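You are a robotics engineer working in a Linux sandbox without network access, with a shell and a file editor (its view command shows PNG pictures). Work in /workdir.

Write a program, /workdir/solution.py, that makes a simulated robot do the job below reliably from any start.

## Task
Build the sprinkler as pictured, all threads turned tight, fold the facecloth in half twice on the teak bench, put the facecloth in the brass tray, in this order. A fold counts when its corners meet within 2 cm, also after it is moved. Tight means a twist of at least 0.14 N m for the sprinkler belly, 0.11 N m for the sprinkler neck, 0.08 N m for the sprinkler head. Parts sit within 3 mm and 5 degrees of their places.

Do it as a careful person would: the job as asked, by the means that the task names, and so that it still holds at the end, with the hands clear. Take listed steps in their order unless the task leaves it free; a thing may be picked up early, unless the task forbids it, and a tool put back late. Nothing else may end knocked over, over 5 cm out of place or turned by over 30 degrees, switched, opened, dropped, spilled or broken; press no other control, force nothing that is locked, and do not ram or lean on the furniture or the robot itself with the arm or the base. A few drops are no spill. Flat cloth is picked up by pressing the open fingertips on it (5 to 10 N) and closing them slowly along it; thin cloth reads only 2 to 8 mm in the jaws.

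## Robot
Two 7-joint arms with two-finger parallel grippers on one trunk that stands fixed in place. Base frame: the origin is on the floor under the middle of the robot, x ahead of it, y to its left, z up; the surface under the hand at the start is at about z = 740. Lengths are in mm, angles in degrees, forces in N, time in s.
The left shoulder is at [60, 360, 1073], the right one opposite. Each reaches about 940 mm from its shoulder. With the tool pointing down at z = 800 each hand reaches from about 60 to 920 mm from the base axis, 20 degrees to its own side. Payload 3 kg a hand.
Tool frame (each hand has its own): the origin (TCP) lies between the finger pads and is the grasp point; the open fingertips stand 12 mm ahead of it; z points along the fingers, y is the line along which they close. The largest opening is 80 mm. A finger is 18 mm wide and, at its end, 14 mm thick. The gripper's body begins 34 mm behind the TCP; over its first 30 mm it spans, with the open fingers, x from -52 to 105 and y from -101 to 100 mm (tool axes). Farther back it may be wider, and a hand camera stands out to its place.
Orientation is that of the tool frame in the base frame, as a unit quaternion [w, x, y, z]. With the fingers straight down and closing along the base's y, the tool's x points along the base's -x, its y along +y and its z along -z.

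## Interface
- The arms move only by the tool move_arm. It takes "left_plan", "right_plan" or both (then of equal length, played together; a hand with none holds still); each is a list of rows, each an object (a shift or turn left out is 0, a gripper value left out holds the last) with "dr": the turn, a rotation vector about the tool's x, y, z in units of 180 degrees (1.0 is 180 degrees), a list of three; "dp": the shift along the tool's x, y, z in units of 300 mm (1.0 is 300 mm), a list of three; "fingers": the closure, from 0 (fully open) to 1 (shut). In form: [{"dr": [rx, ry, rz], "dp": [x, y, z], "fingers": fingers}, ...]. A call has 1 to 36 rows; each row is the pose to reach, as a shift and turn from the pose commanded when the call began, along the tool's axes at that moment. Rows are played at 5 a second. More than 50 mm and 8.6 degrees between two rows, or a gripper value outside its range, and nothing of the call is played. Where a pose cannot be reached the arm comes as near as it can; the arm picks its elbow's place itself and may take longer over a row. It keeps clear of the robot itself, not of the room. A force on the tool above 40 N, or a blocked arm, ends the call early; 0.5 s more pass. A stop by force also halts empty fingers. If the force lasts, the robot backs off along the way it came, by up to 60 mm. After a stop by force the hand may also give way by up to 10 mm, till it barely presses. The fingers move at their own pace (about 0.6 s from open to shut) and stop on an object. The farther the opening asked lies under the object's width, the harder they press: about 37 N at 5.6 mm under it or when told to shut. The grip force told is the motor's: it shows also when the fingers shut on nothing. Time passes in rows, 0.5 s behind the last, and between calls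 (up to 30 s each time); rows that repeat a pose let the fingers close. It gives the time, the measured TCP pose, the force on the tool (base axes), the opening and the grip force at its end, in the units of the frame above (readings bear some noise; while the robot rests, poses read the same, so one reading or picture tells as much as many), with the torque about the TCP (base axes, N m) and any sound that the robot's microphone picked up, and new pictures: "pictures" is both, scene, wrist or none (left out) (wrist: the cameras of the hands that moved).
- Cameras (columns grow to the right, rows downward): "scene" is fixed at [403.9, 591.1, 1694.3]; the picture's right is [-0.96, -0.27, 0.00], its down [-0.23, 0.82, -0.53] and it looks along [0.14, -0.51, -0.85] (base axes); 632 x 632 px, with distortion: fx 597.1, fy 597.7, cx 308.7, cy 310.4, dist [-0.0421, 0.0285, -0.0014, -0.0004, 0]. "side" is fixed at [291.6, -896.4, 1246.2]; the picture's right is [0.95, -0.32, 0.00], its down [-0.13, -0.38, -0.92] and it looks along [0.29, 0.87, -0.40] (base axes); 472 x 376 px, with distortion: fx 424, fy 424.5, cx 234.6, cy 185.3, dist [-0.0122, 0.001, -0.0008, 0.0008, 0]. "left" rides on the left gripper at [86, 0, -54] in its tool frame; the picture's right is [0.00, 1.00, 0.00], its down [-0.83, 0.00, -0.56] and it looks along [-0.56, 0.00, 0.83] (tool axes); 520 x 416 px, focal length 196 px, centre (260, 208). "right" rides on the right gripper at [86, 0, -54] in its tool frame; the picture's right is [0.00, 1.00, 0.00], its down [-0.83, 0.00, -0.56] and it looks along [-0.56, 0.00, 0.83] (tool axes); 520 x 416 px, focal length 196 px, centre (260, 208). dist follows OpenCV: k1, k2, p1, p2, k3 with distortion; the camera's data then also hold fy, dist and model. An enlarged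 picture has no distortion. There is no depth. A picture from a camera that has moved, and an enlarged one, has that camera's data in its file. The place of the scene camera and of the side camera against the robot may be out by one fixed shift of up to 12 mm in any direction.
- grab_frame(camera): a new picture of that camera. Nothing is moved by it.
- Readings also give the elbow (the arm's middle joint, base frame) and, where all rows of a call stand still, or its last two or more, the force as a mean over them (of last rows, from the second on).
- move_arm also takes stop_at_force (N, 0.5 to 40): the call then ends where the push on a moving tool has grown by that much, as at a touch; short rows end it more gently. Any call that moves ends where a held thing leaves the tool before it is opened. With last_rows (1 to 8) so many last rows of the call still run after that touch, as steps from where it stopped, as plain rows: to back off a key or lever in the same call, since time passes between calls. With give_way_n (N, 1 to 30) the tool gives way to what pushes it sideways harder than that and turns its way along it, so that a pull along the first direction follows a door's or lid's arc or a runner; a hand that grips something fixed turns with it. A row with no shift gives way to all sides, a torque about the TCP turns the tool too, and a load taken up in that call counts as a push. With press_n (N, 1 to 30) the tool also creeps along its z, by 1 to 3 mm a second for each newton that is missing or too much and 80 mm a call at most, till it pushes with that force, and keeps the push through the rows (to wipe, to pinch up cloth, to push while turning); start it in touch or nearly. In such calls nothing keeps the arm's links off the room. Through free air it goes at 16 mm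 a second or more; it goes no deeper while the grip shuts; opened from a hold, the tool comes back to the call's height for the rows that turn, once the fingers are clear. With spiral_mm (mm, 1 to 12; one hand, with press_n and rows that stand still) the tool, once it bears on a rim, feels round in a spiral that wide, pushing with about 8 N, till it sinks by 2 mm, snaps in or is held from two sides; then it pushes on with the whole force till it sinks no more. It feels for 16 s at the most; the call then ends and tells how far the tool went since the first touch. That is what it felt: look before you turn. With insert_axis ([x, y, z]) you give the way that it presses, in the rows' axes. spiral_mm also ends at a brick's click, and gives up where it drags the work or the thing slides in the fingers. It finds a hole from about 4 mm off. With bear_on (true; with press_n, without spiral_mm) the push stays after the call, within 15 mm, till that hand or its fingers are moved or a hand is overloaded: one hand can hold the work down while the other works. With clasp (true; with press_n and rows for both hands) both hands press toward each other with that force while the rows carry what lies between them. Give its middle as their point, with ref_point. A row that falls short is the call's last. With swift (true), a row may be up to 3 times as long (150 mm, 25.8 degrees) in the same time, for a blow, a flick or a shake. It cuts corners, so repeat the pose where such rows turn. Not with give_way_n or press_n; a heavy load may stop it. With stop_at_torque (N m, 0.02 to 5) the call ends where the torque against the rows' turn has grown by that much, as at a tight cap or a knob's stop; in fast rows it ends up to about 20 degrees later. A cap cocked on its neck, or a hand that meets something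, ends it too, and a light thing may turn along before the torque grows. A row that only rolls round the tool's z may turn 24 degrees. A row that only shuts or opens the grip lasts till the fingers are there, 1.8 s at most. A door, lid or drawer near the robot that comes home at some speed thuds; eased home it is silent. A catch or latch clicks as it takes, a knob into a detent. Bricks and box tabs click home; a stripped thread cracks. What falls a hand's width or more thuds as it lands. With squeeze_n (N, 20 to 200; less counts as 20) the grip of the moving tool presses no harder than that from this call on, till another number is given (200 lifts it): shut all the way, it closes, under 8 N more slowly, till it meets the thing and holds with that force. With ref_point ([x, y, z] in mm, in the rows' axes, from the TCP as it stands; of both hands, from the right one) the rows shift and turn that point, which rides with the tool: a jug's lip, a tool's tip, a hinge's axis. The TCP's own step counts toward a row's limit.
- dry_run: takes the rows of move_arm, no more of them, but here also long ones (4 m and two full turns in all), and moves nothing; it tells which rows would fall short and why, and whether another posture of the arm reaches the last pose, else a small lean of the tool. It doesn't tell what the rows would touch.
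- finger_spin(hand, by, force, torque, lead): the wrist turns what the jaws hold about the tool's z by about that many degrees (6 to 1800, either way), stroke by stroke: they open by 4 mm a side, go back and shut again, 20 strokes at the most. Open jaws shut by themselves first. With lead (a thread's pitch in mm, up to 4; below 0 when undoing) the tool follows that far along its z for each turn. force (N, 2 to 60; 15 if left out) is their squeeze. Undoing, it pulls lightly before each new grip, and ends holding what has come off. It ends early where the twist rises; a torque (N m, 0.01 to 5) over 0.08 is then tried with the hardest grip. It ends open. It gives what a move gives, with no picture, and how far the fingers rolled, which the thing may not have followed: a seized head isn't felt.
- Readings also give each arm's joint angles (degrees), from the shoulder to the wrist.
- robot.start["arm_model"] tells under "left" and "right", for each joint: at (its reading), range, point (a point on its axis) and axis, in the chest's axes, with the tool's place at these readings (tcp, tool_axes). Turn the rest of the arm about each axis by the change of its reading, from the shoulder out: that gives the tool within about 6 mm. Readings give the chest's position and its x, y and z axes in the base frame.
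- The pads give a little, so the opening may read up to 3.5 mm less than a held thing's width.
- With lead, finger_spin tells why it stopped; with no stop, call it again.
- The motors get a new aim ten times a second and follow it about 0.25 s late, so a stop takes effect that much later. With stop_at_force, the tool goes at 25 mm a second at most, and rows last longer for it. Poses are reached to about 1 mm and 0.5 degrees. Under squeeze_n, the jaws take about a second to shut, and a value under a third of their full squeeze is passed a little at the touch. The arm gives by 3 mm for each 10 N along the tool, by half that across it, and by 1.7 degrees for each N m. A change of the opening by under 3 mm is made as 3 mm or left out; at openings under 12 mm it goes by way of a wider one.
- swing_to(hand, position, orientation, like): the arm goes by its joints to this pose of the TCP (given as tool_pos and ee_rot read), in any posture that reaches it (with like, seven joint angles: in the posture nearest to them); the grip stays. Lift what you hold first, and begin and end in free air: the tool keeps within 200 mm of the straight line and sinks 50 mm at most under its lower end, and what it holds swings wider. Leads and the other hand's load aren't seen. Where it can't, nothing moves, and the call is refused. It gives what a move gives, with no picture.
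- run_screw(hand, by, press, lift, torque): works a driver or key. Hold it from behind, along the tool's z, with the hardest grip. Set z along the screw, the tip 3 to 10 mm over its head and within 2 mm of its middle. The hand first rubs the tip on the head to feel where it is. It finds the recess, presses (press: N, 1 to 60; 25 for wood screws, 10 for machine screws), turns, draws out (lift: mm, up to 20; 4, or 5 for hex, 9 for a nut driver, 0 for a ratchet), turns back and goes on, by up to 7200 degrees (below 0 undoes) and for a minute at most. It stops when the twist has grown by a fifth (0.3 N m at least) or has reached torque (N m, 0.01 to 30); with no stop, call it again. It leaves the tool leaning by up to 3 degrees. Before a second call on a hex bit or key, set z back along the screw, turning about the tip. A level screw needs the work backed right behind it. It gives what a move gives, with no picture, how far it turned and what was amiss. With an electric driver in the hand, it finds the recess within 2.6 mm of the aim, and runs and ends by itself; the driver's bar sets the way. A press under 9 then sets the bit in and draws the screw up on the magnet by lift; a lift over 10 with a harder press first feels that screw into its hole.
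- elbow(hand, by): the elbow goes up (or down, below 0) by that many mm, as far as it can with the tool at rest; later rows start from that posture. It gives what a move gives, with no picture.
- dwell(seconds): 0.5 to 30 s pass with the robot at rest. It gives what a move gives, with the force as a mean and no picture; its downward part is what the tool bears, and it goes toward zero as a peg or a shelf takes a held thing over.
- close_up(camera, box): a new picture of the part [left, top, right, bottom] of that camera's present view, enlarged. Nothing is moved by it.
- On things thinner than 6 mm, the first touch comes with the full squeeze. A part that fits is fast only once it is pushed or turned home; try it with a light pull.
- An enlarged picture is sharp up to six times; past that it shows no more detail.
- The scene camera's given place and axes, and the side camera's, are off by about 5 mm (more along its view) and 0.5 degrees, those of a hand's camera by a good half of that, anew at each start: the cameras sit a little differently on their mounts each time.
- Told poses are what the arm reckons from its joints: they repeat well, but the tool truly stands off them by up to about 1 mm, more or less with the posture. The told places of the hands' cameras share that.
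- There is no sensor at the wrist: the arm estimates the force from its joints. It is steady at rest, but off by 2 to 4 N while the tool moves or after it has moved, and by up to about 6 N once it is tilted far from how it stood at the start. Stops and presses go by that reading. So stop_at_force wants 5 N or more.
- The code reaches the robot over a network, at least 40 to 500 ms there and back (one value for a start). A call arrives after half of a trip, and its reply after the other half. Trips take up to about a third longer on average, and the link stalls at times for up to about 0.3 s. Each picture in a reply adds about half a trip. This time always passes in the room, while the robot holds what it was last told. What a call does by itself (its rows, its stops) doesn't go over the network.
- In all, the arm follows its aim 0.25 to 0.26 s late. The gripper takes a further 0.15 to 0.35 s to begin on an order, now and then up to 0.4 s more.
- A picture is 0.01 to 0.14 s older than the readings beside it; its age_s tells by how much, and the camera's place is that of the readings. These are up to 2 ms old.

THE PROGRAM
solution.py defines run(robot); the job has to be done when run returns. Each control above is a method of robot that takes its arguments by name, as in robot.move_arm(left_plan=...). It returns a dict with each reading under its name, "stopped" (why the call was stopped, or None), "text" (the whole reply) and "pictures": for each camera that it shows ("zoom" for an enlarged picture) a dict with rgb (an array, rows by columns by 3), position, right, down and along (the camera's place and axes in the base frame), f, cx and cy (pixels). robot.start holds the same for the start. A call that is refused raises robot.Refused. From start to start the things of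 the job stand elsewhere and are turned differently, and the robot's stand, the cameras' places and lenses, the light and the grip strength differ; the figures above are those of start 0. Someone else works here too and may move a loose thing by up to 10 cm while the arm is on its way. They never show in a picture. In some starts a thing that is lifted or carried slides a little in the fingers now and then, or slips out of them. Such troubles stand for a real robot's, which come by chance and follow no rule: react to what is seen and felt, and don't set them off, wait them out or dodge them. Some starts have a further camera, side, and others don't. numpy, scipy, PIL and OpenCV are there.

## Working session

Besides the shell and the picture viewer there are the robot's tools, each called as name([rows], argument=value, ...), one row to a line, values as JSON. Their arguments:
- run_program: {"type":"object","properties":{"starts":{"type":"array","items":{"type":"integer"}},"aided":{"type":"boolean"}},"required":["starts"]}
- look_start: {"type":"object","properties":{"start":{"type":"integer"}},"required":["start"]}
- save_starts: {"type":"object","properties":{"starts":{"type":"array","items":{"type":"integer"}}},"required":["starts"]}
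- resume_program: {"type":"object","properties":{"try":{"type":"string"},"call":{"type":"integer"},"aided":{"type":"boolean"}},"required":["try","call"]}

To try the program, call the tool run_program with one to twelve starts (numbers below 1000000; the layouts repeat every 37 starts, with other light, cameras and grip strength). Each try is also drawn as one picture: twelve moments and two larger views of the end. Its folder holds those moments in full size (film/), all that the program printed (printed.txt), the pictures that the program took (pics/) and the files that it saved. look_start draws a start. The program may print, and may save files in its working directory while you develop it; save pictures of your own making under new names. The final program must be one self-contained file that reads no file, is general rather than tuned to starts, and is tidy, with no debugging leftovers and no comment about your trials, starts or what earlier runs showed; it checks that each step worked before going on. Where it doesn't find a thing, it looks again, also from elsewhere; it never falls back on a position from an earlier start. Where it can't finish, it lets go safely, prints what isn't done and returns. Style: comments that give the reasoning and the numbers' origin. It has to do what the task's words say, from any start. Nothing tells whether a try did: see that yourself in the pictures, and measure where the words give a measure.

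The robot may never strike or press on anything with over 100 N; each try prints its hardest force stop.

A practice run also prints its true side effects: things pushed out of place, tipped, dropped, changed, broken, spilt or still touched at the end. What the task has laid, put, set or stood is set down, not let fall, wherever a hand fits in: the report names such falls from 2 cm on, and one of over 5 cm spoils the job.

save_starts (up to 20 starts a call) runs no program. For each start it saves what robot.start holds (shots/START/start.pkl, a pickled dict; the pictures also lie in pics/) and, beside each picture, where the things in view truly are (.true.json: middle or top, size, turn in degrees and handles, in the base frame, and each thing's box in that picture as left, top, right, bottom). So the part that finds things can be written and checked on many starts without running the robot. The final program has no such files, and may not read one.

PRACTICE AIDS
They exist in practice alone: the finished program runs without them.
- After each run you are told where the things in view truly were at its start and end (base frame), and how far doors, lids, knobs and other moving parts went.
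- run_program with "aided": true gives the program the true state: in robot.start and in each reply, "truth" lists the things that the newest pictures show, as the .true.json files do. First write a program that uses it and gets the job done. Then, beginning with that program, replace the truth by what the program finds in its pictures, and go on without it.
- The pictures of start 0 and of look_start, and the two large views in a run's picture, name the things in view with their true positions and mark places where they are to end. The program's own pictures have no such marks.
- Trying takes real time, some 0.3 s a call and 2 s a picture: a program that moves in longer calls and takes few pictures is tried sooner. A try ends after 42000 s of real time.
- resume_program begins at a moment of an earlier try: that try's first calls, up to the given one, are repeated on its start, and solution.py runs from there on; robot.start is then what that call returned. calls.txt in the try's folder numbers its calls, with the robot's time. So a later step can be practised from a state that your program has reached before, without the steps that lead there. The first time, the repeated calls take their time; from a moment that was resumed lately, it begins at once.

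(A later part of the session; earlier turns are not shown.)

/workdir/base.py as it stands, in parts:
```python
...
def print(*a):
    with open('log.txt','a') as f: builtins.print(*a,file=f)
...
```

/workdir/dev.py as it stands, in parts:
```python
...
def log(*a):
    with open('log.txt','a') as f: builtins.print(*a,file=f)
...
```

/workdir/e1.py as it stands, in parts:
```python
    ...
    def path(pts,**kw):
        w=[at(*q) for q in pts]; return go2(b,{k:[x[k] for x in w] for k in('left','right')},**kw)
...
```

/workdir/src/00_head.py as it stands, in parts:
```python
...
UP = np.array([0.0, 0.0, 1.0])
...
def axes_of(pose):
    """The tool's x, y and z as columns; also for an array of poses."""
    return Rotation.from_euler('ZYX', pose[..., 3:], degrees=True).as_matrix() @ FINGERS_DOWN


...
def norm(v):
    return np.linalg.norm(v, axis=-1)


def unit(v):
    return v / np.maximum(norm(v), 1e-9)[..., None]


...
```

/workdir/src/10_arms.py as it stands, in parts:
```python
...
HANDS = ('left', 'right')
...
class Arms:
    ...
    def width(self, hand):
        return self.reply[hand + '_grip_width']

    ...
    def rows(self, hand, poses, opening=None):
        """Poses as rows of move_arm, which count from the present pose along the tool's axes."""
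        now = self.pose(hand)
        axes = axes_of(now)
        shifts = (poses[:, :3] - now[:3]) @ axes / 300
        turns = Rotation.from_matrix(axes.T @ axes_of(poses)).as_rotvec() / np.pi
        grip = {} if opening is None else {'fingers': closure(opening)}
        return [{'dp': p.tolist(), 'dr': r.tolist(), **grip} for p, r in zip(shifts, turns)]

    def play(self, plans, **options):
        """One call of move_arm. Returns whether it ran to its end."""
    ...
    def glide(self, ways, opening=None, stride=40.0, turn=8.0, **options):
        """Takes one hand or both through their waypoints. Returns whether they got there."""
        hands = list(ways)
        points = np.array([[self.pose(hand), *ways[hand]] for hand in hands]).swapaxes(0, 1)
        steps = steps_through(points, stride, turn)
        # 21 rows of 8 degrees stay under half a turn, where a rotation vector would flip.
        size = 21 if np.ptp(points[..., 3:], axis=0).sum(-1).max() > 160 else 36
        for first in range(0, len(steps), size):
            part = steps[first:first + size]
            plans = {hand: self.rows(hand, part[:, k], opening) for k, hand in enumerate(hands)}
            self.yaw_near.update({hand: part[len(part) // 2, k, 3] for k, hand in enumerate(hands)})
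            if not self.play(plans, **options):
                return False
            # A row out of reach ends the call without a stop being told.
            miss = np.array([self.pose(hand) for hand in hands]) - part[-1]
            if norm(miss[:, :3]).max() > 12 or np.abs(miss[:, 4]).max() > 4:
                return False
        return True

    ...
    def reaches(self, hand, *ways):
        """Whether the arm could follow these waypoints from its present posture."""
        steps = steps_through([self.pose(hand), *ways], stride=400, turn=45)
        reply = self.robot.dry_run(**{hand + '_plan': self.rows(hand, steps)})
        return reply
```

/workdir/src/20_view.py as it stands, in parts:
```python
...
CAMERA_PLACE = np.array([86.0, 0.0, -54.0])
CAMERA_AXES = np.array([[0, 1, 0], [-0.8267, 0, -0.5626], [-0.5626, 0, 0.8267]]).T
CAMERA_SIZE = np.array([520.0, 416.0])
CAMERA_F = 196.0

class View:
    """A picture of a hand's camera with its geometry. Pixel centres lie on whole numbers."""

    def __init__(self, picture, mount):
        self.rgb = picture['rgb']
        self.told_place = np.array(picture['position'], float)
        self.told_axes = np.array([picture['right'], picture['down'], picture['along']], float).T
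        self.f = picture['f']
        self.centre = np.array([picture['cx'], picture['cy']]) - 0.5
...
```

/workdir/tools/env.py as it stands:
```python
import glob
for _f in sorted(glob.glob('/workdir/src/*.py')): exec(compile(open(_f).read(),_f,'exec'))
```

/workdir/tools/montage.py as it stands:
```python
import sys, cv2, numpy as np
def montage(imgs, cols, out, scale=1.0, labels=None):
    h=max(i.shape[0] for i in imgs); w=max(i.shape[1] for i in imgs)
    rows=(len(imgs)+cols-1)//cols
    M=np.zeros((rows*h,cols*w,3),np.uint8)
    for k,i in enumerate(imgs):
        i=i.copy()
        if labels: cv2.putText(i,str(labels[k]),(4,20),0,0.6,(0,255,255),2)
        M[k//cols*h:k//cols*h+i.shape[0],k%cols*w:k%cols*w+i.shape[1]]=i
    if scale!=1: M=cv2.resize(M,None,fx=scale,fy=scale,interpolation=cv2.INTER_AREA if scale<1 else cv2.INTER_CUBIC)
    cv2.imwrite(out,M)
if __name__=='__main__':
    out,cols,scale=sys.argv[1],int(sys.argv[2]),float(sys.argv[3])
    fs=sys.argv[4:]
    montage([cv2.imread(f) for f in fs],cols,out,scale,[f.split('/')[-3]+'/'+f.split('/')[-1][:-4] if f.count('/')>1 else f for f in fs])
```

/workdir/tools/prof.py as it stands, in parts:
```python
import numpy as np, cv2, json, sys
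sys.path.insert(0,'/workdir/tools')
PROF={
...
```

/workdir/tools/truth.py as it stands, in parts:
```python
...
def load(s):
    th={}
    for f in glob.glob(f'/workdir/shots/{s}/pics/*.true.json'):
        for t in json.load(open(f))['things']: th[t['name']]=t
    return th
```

View /workdir/v/a.png

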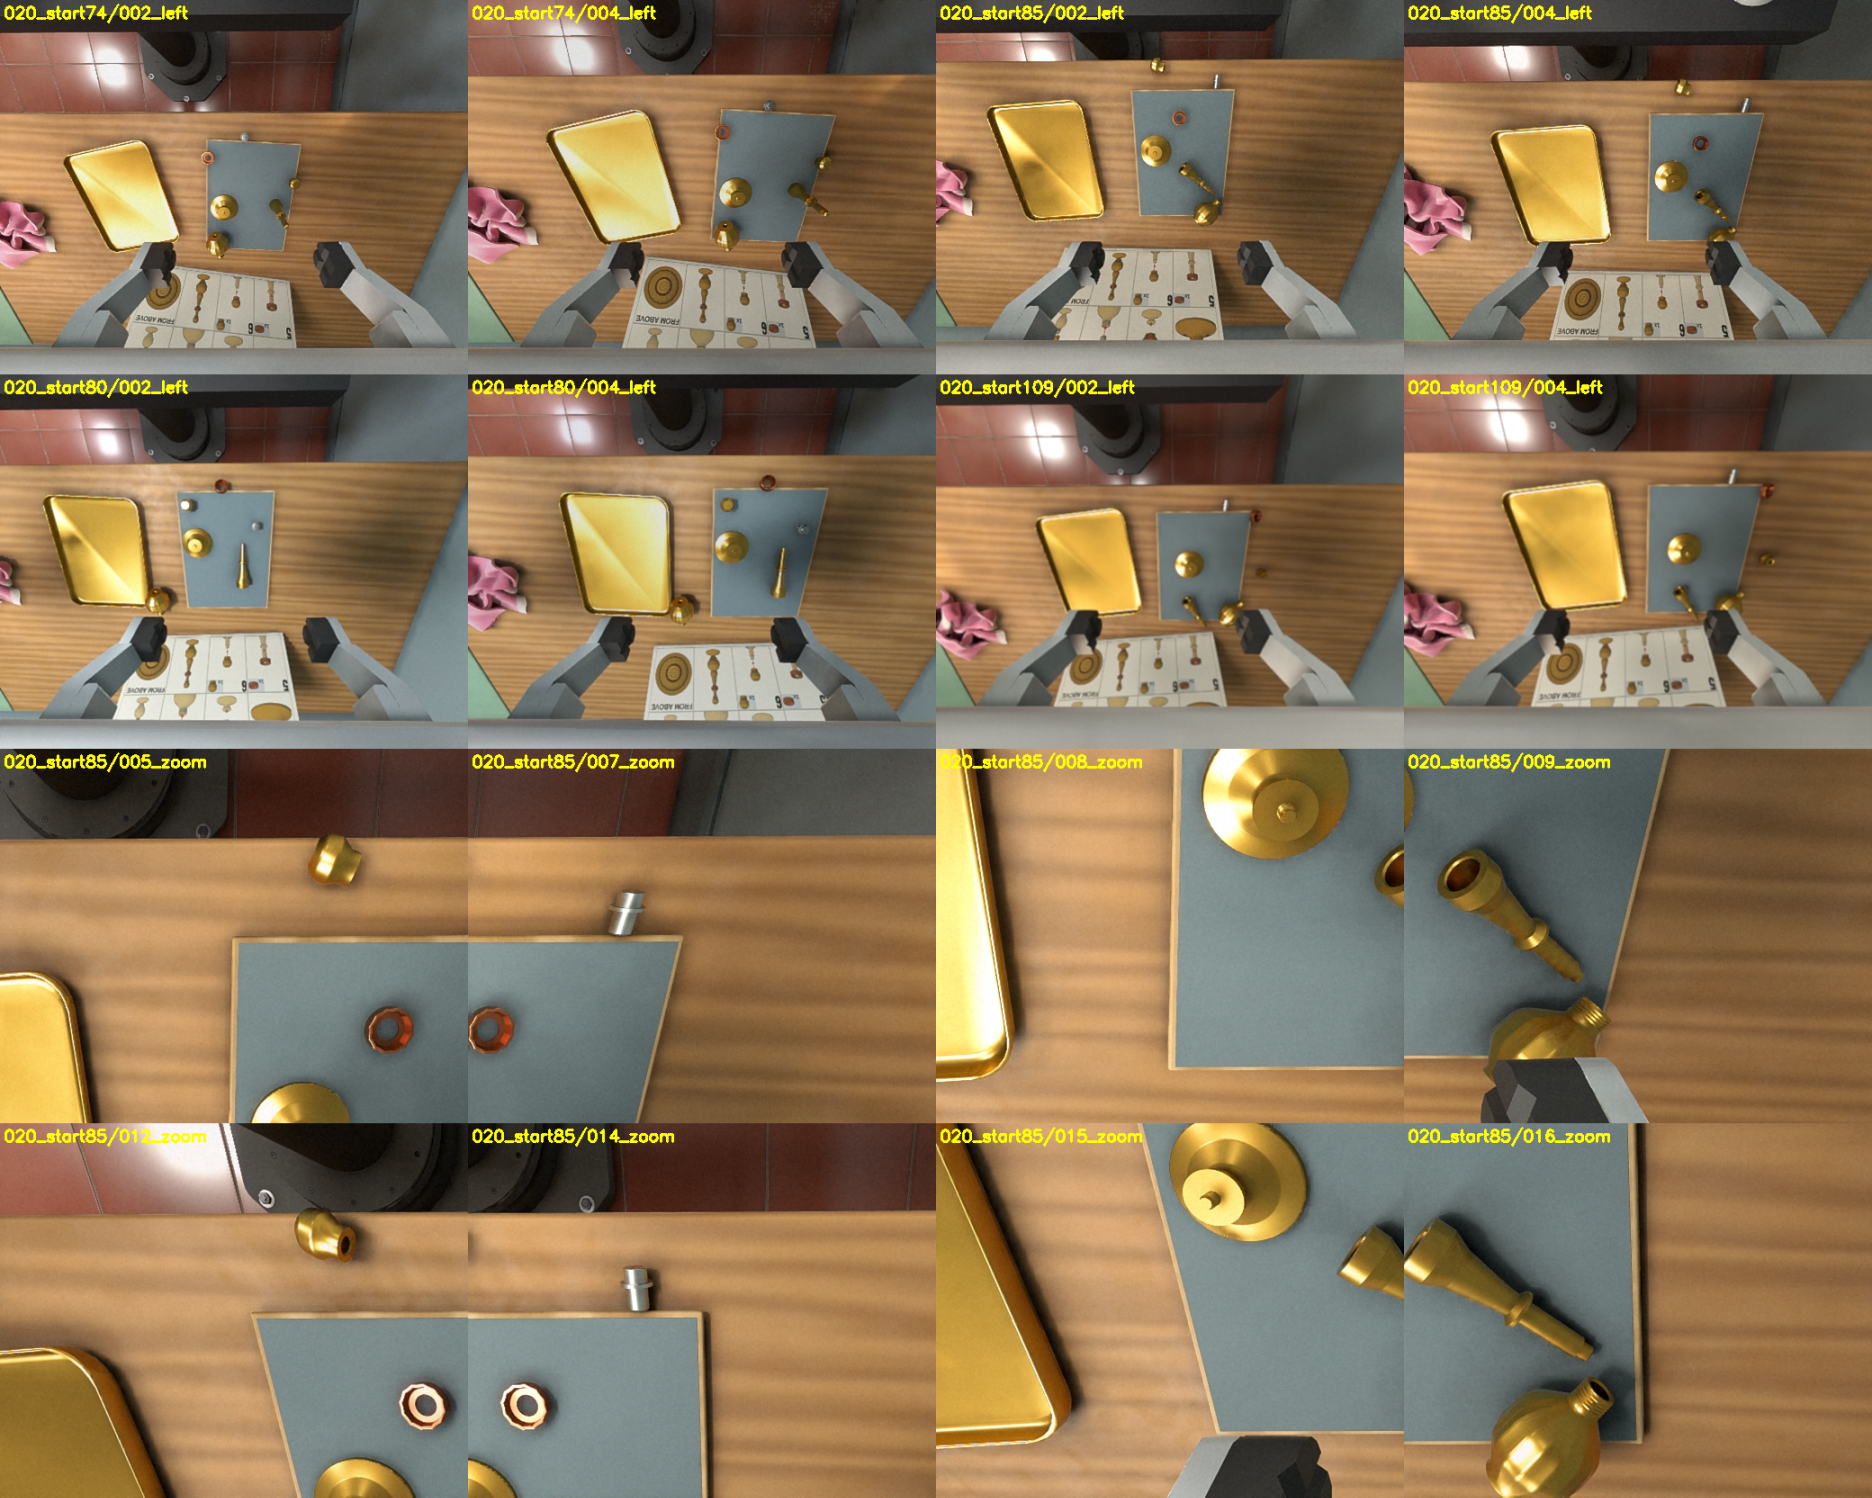

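```bash
cd /workdir; python3 - <<'E'
import re
s=open('src/20_view.py').read()
a=s.index('class View:'); 
s=s[:a]+'''def hand_blocks(opening):
    """The hand as boxes in the tool frame, each by its lowest and its highest corner.

    Finger tips and body are the task's figures; the rest was measured from pictures.
    """
    blocks = [((-33, -101, -100), (33, 101, -34)),  # body
              ((-52, -45, -100), (105, 45, -44))]  # camera and its bracket
    for side in (-1, 1):
        for wide, thick, back, front in ((9, 14, -12, 12), (11, 27, -34, -10)):
            y = sorted((side * opening / 2, side * (opening / 2 + thick)))
            blocks.append(((-wide, y[0], back), (wide, y[1], front)))
    return np.array(blocks, float)


def sample(image, pixels):
    """The image at fractional pixels, given in an array of any shape."""
    flat = pixels.reshape(-1, 2).astype(np.float32)
    rows = -(-len(flat) // 4096)  # cv2.remap takes no side over 32767
    grid = np.resize(flat, (rows, min(len(flat), 4096), 2))
    values = cv2.remap(image, grid, None, cv2.INTER_LINEAR, borderMode=cv2.BORDER_REPLICATE)
    depth = image.shape[2:]
    return values.reshape(-1, *depth)[:len(flat)].reshape(pixels.shape[:-1] + depth)


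class View:
    """A picture of a hand's camera with its geometry. Pixel centres lie on whole numbers."""

    def __init__(self, picture, mount, opening):
        self.rgb = picture['rgb']
        self.told_place = np.array(picture['position'], float)
        self.told_axes = np.array([picture['right'], picture['down'], picture['along']], float).T
        self.f = picture['f']
        self.centre = np.array([picture['cx'], picture['cy']]) - 0.5
        self.remount(mount)
        smooth = cv2.GaussianBlur(self.rgb.astype(np.float32), (0, 0), 0.9)
        # Brightness counts less than hue for edges: polished metal is full of highlights.
        self.lab = cv2.cvtColor(smooth / 255, cv2.COLOR_RGB2Lab) * np.float32([0.7, 1, 1])
        # Ratios of the channels do not change with the light's strength; 8 tames dark grain.
        red, green, blue = np.log(smooth + 8).transpose(2, 0, 1)
        self.hue = np.dstack([red - green, blue - green])
        self.light = green
        self.free = self.past_the_hand(opening)

    def past_the_hand(self, opening):
        """1 where the picture shows the room and 0 where the hand's own fingers or body are."""
        free = np.ones(self.rgb.shape[:2], np.uint8)
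        blocks = hand_blocks(opening) + np.array([-2.5, 2.5])[:, None]
        for block in np.delete(blocks, 1, axis=0):
            local = (np.array(list(itertools.product(*block.T))) - CAMERA_PLACE) @ CAMERA_AXES
            pixels = self.centre + self.f * local[:, :2] / np.maximum(local[:, 2:], 5.0)
            cv2.fillConvexPoly(free, cv2.convexHull(pixels.astype(np.int32)), 0)
        free[[0, -1]] = free[:, [0, -1]] = 0
        return free

    def remount(self, mount):
        """Corrects the told pose by a shift (mm) and a turn (radians) in the camera's axes."""
        self.place = self.told_place + self.told_axes @ mount[:3]
        self.axes = self.told_axes @ Rotation.from_rotvec(mount[3:]).as_matrix()

    def project(self, points):
        local = (points - self.place) @ self.axes
        return self.centre + self.f * local[..., :2] / np.maximum(local[..., 2:], 1.0)

    def rays(self, pixels):
        flat = (pixels - self.centre) / self.f
        return unit(flat @ self.axes[:, :2].T + self.axes[:, 2])

    def on_level(self, pixels, z):
        rays = self.rays(pixels)
        return self.place + rays * (z - self.place[2]) / np.minimum(rays[..., 2:], -1e-3)

    def shows(self, pixels):
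        return sample(self.free, pixels) > 0

    def scale(self, point):
        """Pixels to the mm at that point."""
        return self.f / ((point - self.place) @ self.axes[:, 2])


class Eyes:
    """Takes pictures with the hands' cameras."""

    def __init__(self, arms):
        self.arms = arms
        self.mount = {hand: np.zeros(6) for hand in HANDS}

    def whole(self, hand):
        picture = self.arms.robot.grab_frame(camera=hand)['pictures'][hand]
        return View(picture, self.mount[hand], self.arms.width(hand))

    def closer(self, hand, points, tiles=1):
        """An enlarged picture that holds these points, put together from tiles by tiles."""
        pose = self.arms.pose(hand)
        local = ((points - pose[:3]) @ axes_of(pose) - CAMERA_PLACE) @ CAMERA_AXES
        pixels = CAMERA_SIZE / 2 + CAMERA_F * local[:, :2] / np.maximum(local[:, 2:], 1.0)
        # Past six times a picture shows no more. Sizes of 10 by 8 keep the tiles on whole pixels.
        share = np.clip((np.ptp(pixels, axis=0) / CAMERA_SIZE).max(), 1 / 6, 1)
        tile = np.array([10, 8]) * min(np.ceil(share * 52 / tiles), 52 // tiles)
        corner = (pixels.min(0) + pixels.max(0) - tile * tiles) / 2
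        corner = np.clip(corner, 0, CAMERA_SIZE - tile * tiles).round()
        pictures = [[self.arms.robot.close_up(
            camera=hand, box=[*map(float, corner + tile * (i, j)), *map(float, corner + tile * (i + 1, j + 1))]
        )['pictures']['zoom'] for i in range(tiles)] for j in range(tiles)]
        rgb = np.vstack([np.hstack([picture['rgb'] for picture in row]) for row in pictures])
        return View({**pictures[0][0], 'rgb': rgb}, self.mount[hand], self.arms.width(hand))
'''
open('src/20_view.py','w').write(s)
s=open('src/10_arms.py').read()
s=s.replace('''        turns = Rotation.from_matrix(axes.T @ axes_of(poses)).as_rotvec() / np.pi
''','''        turns = Rotation.from_matrix(axes.T @ axes_of(poses)).as_rotvec() / np.pi
        for before, turn in zip(turns, turns[1:]):
            if norm(turn - before) > 1:  # past half a turn a rotation vector flips over
                turn -= 2 * unit(turn)
''')
s=s.replace('''        # 21 rows of 8 degrees stay under half a turn, where a rotation vector would flip.
        size = 21 if np.ptp(points[..., 3:], axis=0).sum(-1).max() > 160 else 36
        for first in range(0, len(steps), size):
            part = steps[first:first + size]
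''','''        for first in range(0, len(steps), 36):
            part = steps[first:first + 36]
''')
s=s.replace('''        reply = self.robot.dry_run(**{hand + '_plan': self.rows(hand, steps)})
        return reply
''','''        reply = self.robot.dry_run(**{hand + '_plan': self.rows(hand, steps[:36])})
        return 'short' not in reply['text']
''')
open('src/10_arms.py','w').write(s)
E
cat > src/30_shapes.py <<'E'


# ---------------------------------------------------------------- the sprinkler's parts
class Shape:
    """A turned part, by its half section: (height, radius) from the bottom round to the top."""

    def __init__(self, name, metal, section, rests):
        self.name, self.metal, self.rests = name, metal, rests
        self.section = np.array(section, float)
        self.height, self.radius = self.section.max(0)
        self.section[:, 0] -= self.height / 2
        self.reach = norm(self.section).max()
        self.solid = np.zeros((int(self.radius * 4) + 3, int(self.height * 4) + 5), np.uint8)
        cv2.fillPoly(self.solid, [self.cells(self.section).round().astype(np.int32)], 1)
        self.solid = cv2.erode(self.solid, np.ones((3, 3), np.uint8))
        self.prepare_edges(spacing=self.reach / 20)

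    def cells(self, section):
        return (section + [self.height / 2 + 0.5, 0]) * 4

    def prepare_edges(self, spacing):
        """Points on the flanks, which show as the outline, and on the rims between them."""
        sides = np.diff(self.section, axis=0)
        normals = unit(sides[:, ::-1] * [-1, 1])
        flanks, rims = [], []
        for start, side, normal in zip(self.section, sides, normals):
            if normal[1] > 0.1:
                count = int(norm(side) / spacing) + 1
                flanks += [[*(start + side * (k + 0.5) / count), *normal] for k in range(count)]
        for corner, before, after in zip(self.section[1:], normals, normals[1:]):
            if before[0] * after[1] < before[1] * after[0]:  # an outer corner
                angles = np.linspace(0, 2 * np.pi, int(2 * np.pi * corner[1] / spacing), False)
                rims += [[*corner, angle, *before, *after] for angle in angles]
        self.flanks, self.rims = np.array(flanks), np.array(rims)

    def edges(self, across, up):
        """Points and directions of the edges that an eye at (across, 0, up) of the part sees."""
        z, r, normal_z, normal_r = self.flanks.T
        cosine = (r - normal_z * (up - z) / normal_r) / max(across, 1e-6)
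        z, r, normal_z, normal_r = np.tile(self.flanks[np.abs(cosine) < 1], (2, 1)).T
        angle = np.outer([-1, 1], np.arccos(cosine[np.abs(cosine) < 1])).ravel()
        points = [np.c_[r * np.cos(angle), r * np.sin(angle), z]]
        ways = [np.c_[-normal_z * np.cos(angle), -normal_z * np.sin(angle), normal_r]]

        z, r, angle = self.rims[:, :3].T
        sight = np.c_[up - z, across * np.cos(angle) - r]
        before, after = self.rims[:, 3:5], self.rims[:, 5:]
        seen = ((sight * before).sum(1) > 0).astype(int) + ((sight * after).sum(1) > 0)
        # Between two faces in view, only a corner sharper than 45 degrees shows as an edge.
        edge = (seen == 1) | ((seen == 2) & ((before * after).sum(1) < 0.7))
        points.append(np.c_[r * np.cos(angle), r * np.sin(angle), z][edge])
        ways.append(np.c_[-np.sin(angle), np.cos(angle), 0 * z][edge])

        points, ways = np.vstack(points), np.vstack(ways)
        toward = unit([across, 0, up] - points)[:, None]
        probes = points[:, None] + toward * np.geomspace(0.8, 2 * self.reach, 24)[:, None]
        section = np.stack([probes[..., 2], np.hypot(probes[..., 0], probes[..., 1])], -1)
        clear = ~sample(self.solid, self.cells(section)).any(1)
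        return points[clear], ways[clear]

    def centre_height(self, axis):
        """How far the middle is above a level surface that the part rests on."""
        return (self.section @ [-axis[2], np.hypot(axis[0], axis[1])]).max()


class Part:
    """A shape at its middle, with the unit vector from its bottom to its top."""

    def __init__(self, shape, centre, axis=UP):
        self.shape, self.centre, self.axis = shape, np.array(centre, float), unit(np.array(axis))

    @property
    def tilt(self):
        return np.degrees(np.arccos(np.clip(self.axis[2], -1, 1)))

    def at(self, height):
        """The point on the axis at this height over the part's own bottom."""
        return self.centre + self.axis * (height - self.shape.height / 2)

    def frame(self, toward):
        across = unit(np.cross(self.axis, toward + [1e-4, 2e-4, 3e-4]))
        return np.array([np.cross(across, self.axis), across, self.axis])

    def rings(self, section=None, count=24):
        z, r = (self.shape.section if section is None else section).T[..., None]
        angle = np.linspace(0, 2 * np.pi, count, False)
        local = np.stack(np.broadcast_arrays(r * np.cos(angle), r * np.sin(angle), z), -1)
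        return self.centre + local @ self.frame(UP)

    def edges(self, eye):
        frame = self.frame(eye - self.centre)
        across, _, up = frame @ (eye - self.centre)
        points, ways = self.shape.edges(across, up)
        return self.centre + points @ frame, ways @ frame

    def paint(self, canvas, project):
        rings = project(self.rings())
        for pair in zip(rings, rings[1:]):
            hull = cv2.convexHull((np.vstack(pair) * 16).astype(np.int32))
            cv2.fillConvexPoly(canvas, hull, 1, shift=4)
        return canvas


# Sections measured from side views. "rests" are the tilts at which a part can come to lie,
# on the flat or against the board's edge.
FOOT = Shape('foot', 'brass', [
    (0, 0), (0, 36), (3, 36), (9, 22), (17, 11), (22, 10.5), (27, 15), (30, 15), (30, 3.8),
    (38, 3.8), (38, 0)], rests=[0])
BELLY = Shape('belly', 'brass', [
    (9, 0), (9, 4.3), (0, 4.3), (0, 15), (4, 16), (14, 25), (26, 28), (38, 27), (56, 11),
    (62, 10), (72, 10), (72, 7.2), (55, 7.2), (55, 0)], rests=[0, 70, 99, 125])
THIMBLE = Shape('thimble', 'steel', [
    (0, 0), (0, 6.5), (14, 6.7), (14, 10), (16, 10), (16, 7), (24, 7), (24, 0)],
    rests=[0, 76, 110, 180])
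NECK = Shape('neck', 'brass', [
    (22, 0), (22, 10.3), (0, 10.3), (0, 15.5), (12, 15.5), (22, 12), (58, 6), (61, 9.5), (63, 9.5),
    (63, 5.8), (100, 5.8), (100, 4), (108, 4), (108, 0)], rests=[0, 94])
COLLAR = Shape('collar', 'copper', [
    (0, 7), (0, 14.5), (10, 14.5), (10, 12.3), (2, 11), (2, 7), (0, 7), (0, 7.1)],
    rests=[0, 33, 90, 147, 180])
HEAD = Shape('head', 'brass', [
    (9, 0), (9, 4.3), (0, 4.3), (0, 9.3), (7, 9.3), (13, 13), (21, 12.5), (26, 8), (26, 0)],
    rests=[0, 75, 94, 134, 180])
E
cat > src/35_fit.py <<'E'


def match_edges(view, part, window):
    """Looks for the picture's edge up to `window` mm either side of each edge of the part.

    Returns the model's points, their normals in the picture, the pixels where the edges were
    found, and how clear each was, from 0 to 1.
    """
    points, ways = part.edges(view.place)
    pixels = view.project(points)
    along = unit(view.project(points + 0.1 * ways) - pixels)
    normals = along[:, ::-1] * [1, -1]
    span = max(window * view.scale(part.centre), 1.5)
    offsets = np.linspace(-span, span, 13)
    spots = pixels[:, None] + offsets[:, None] * normals[:, None]
    pitch = max(span / 6, 1.0)

    def change(way):
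        step = pitch * way[:, None]
        return norm(sample(view.lab, spots + step) - sample(view.lab, spots - step))

    # An edge that runs the wrong way is another thing's edge.
    strength = np.maximum(change(normals) - change(along), 0)
    strength = strength / (strength + 5) * view.shows(spots)
    best = (strength * np.exp(-0.5 * (offsets / span) ** 2))[:, 1:-1].argmax(1) + 1
    before, peak, after = np.take_along_axis(strength, best[:, None] + [-1, 0, 1], 1).T
    nudge = np.clip(0.5 * (after - before) / np.maximum(2 * peak - before - after, 1e-3), -0.5, 0.5)
    found = pixels + (offsets[best] + nudge * span / 6)[:, None] * normals
    shown = view.shows(pixels)
    return points[shown], normals[shown], found[shown], peak[shown]


def edge_support(views, part):
    """How well the pictures show the part's edges just where they should be, from 0 to 1."""
    peaks = np.concatenate([match_edges(view, part, 0.4)[3] for view in views])
    return peaks.sum() / (len(peaks) + 20)


def align(views, part, free, windows=(4, 3, 2, 1.5, 1, 0.7), mount=None):
    """Moves a part till its edges lie on those in the pictures, by Gauss-Newton steps.

    `free` says how far x, y, z (mm) and the axis (degrees) may be out. With `mount`, the
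    camera's mount is corrected too, in place.
    """
    start = part
    # The task puts the hand cameras' errors at about 3 mm and 0.3 degrees.
    spread = np.r_[free[:3], np.radians([free[3]] * 2), [3, 3, 4, 0.005, 0.005, 0.005]] + 1e-6
    count = 5 if mount is None else 11
    for window in windows:
        sideways = part.frame(UP)[:2]
        strayed = np.r_[part.centre - start.centre, sideways @ np.cross(start.axis, part.axis),
                        np.zeros(6) if mount is None else mount]
        # A fit is trusted to about the window's width, since errors along an edge go together.
        matrix = np.diag(window ** 2 / spread ** 2)
        vector = -matrix @ strayed
        for view in views:
            points, normals, found, clear = match_edges(view, part, window)
            if len(points) < 10:
                continue
            scale = view.scale(part.centre)
            miss = ((found - view.project(points)) * normals).sum(1) / scale
            # The plane through the eye and an edge: moving a point across it moves the edge.
            across = np.c_[normals, -((found - view.centre) * normals).sum(1) / view.f]
            local = (points - view.place) @ view.axes
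            across *= (view.f / scale / local[:, 2])[:, None]
            pull = across @ view.axes.T
            slopes = np.c_[pull, np.cross(points - part.centre, pull) @ sideways.T,
                           -across, -np.cross(local, across)]
            weight = clear ** 2 / (1 + (miss / (0.5 * window)) ** 2)
            matrix += slopes.T @ (slopes * weight[:, None])
            vector += slopes.T @ (miss * weight)
        step = np.linalg.solve(matrix[:count, :count], vector[:count])
        turn = Rotation.from_rotvec(step[3:5] @ sideways)
        part = Part(part.shape, part.centre + step[:3], turn.apply(part.axis))
        if mount is not None:
            mount += step[5:]
            for view in views:
                view.remount(mount)
    return part
E
cat >> tools/env.py <<'E'
import pickle, json, sys, time
sys.path.insert(0,'/workdir/tools')
from montage import montage
SH={s.name:s for s in (FOOT,BELLY,THIMBLE,NECK,COLLAR,HEAD)}
def shots(run,mount=None):
    out=[]
    for rec in pickle.load(open(f'/workdir/runs/{run}/shots.pkl','rb')):
        tag,p,png,T=rec[:4]
        p=dict(p,rgb=cv2.imdecode(png,1)); out.append((tag,p,T,rec[4] if len(rec)>4 else 80))
    return out
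def filepic(n):
    p=json.load(open(n+'.json')); p['rgb']=cv2.imread(n+'.png')[:,:,::-1].copy(); return p
def overlay(view,parts,S=1,crop=None,col=(255,0,255)):
    im=cv2.resize(view.rgb[:,:,::-1],None,fx=S,fy=S,interpolation=cv2.INTER_CUBIC)
    fr=cv2.resize(view.free,None,fx=S,fy=S,interpolation=cv2.INTER_NEAREST); im[fr==0]=im[fr==0]*0.6+np.array([80,0,0])
    for p in parts:
        for q in (view.project(p.edges(view.place)[0])+0.5)*S-0.5:
            if np.abs(q).max()<1e4: cv2.circle(im,tuple((q*4).round().astype(int).tolist()),4 if S>1 else 2,col,-1,cv2.LINE_AA,2)
    if crop:
        c=((view.project(parts[0].centre)+0.5)*S); r=parts[0].shape.reach*1.25*view.scale(parts[0].centre)*S
        M=np.array([[1,0,r-c[0]],[0,1,r-c[1]]])*crop/(2*r); im=cv2.warpAffine(im,M,(crop,crop),flags=cv2.INTER_AREA)
    return im
E
cat > /tmp/a.py <<'E'
exec(open('/workdir/tools/env.py').read())
ims=[]
for run in ('020_start74','020_start75','020_start77','020_start78'):
    S=shots(run); m=np.zeros(6)
    V=[View(p,m,80) for t,p,T,w in S if t=='calib']; T=S[-1][2]
    f=Part(FOOT,T['foot']['centre']); t=time.time()
    f=align(V,f,(20,20,0.3,0),windows=(8,8,6,4,3,2,1.5,1,1,.7,.7),mount=m)
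    print(run,f.centre.round(2),T['foot']['centre'],m[:3].round(2),np.degrees(m[3:]).round(2),edge_support(V,f),time.time()-t)
    if run[-1] in '45': ims+=[overlay(v,[f],2,460) for v in V]
montage(ims,4,'/workdir/v/a.png')
E
python3 /tmp/a.py
```

```text
020_start74 [560.16 246.31 769.01] [561.0, 246.0, 769.0] [-5.76 -1.93  0.94] [-0.27 -0.19 -0.03] 0.65581864 0.0534663200378418
020_start75 [550.61 244.11 769.  ] [551.0, 244.0, 769.0] [ 2.31 -2.74 -4.45] [0.06 0.08 0.01] 0.6739715 0.04677557945251465
020_start77 [573.03 222.39 769.02] [574.0, 222.0, 769.0] [-2.09 -1.45  2.03] [-0.12  0.02  0.05] 0.67161787 0.046479225158691406
020_start78 [491.55 116.33 769.02] [492.0, 117.0, 769.0] [ 0.05 -2.3   1.76] [-0.09 -0.13 -0.08] 0.6793709 0.04517245292663574
```

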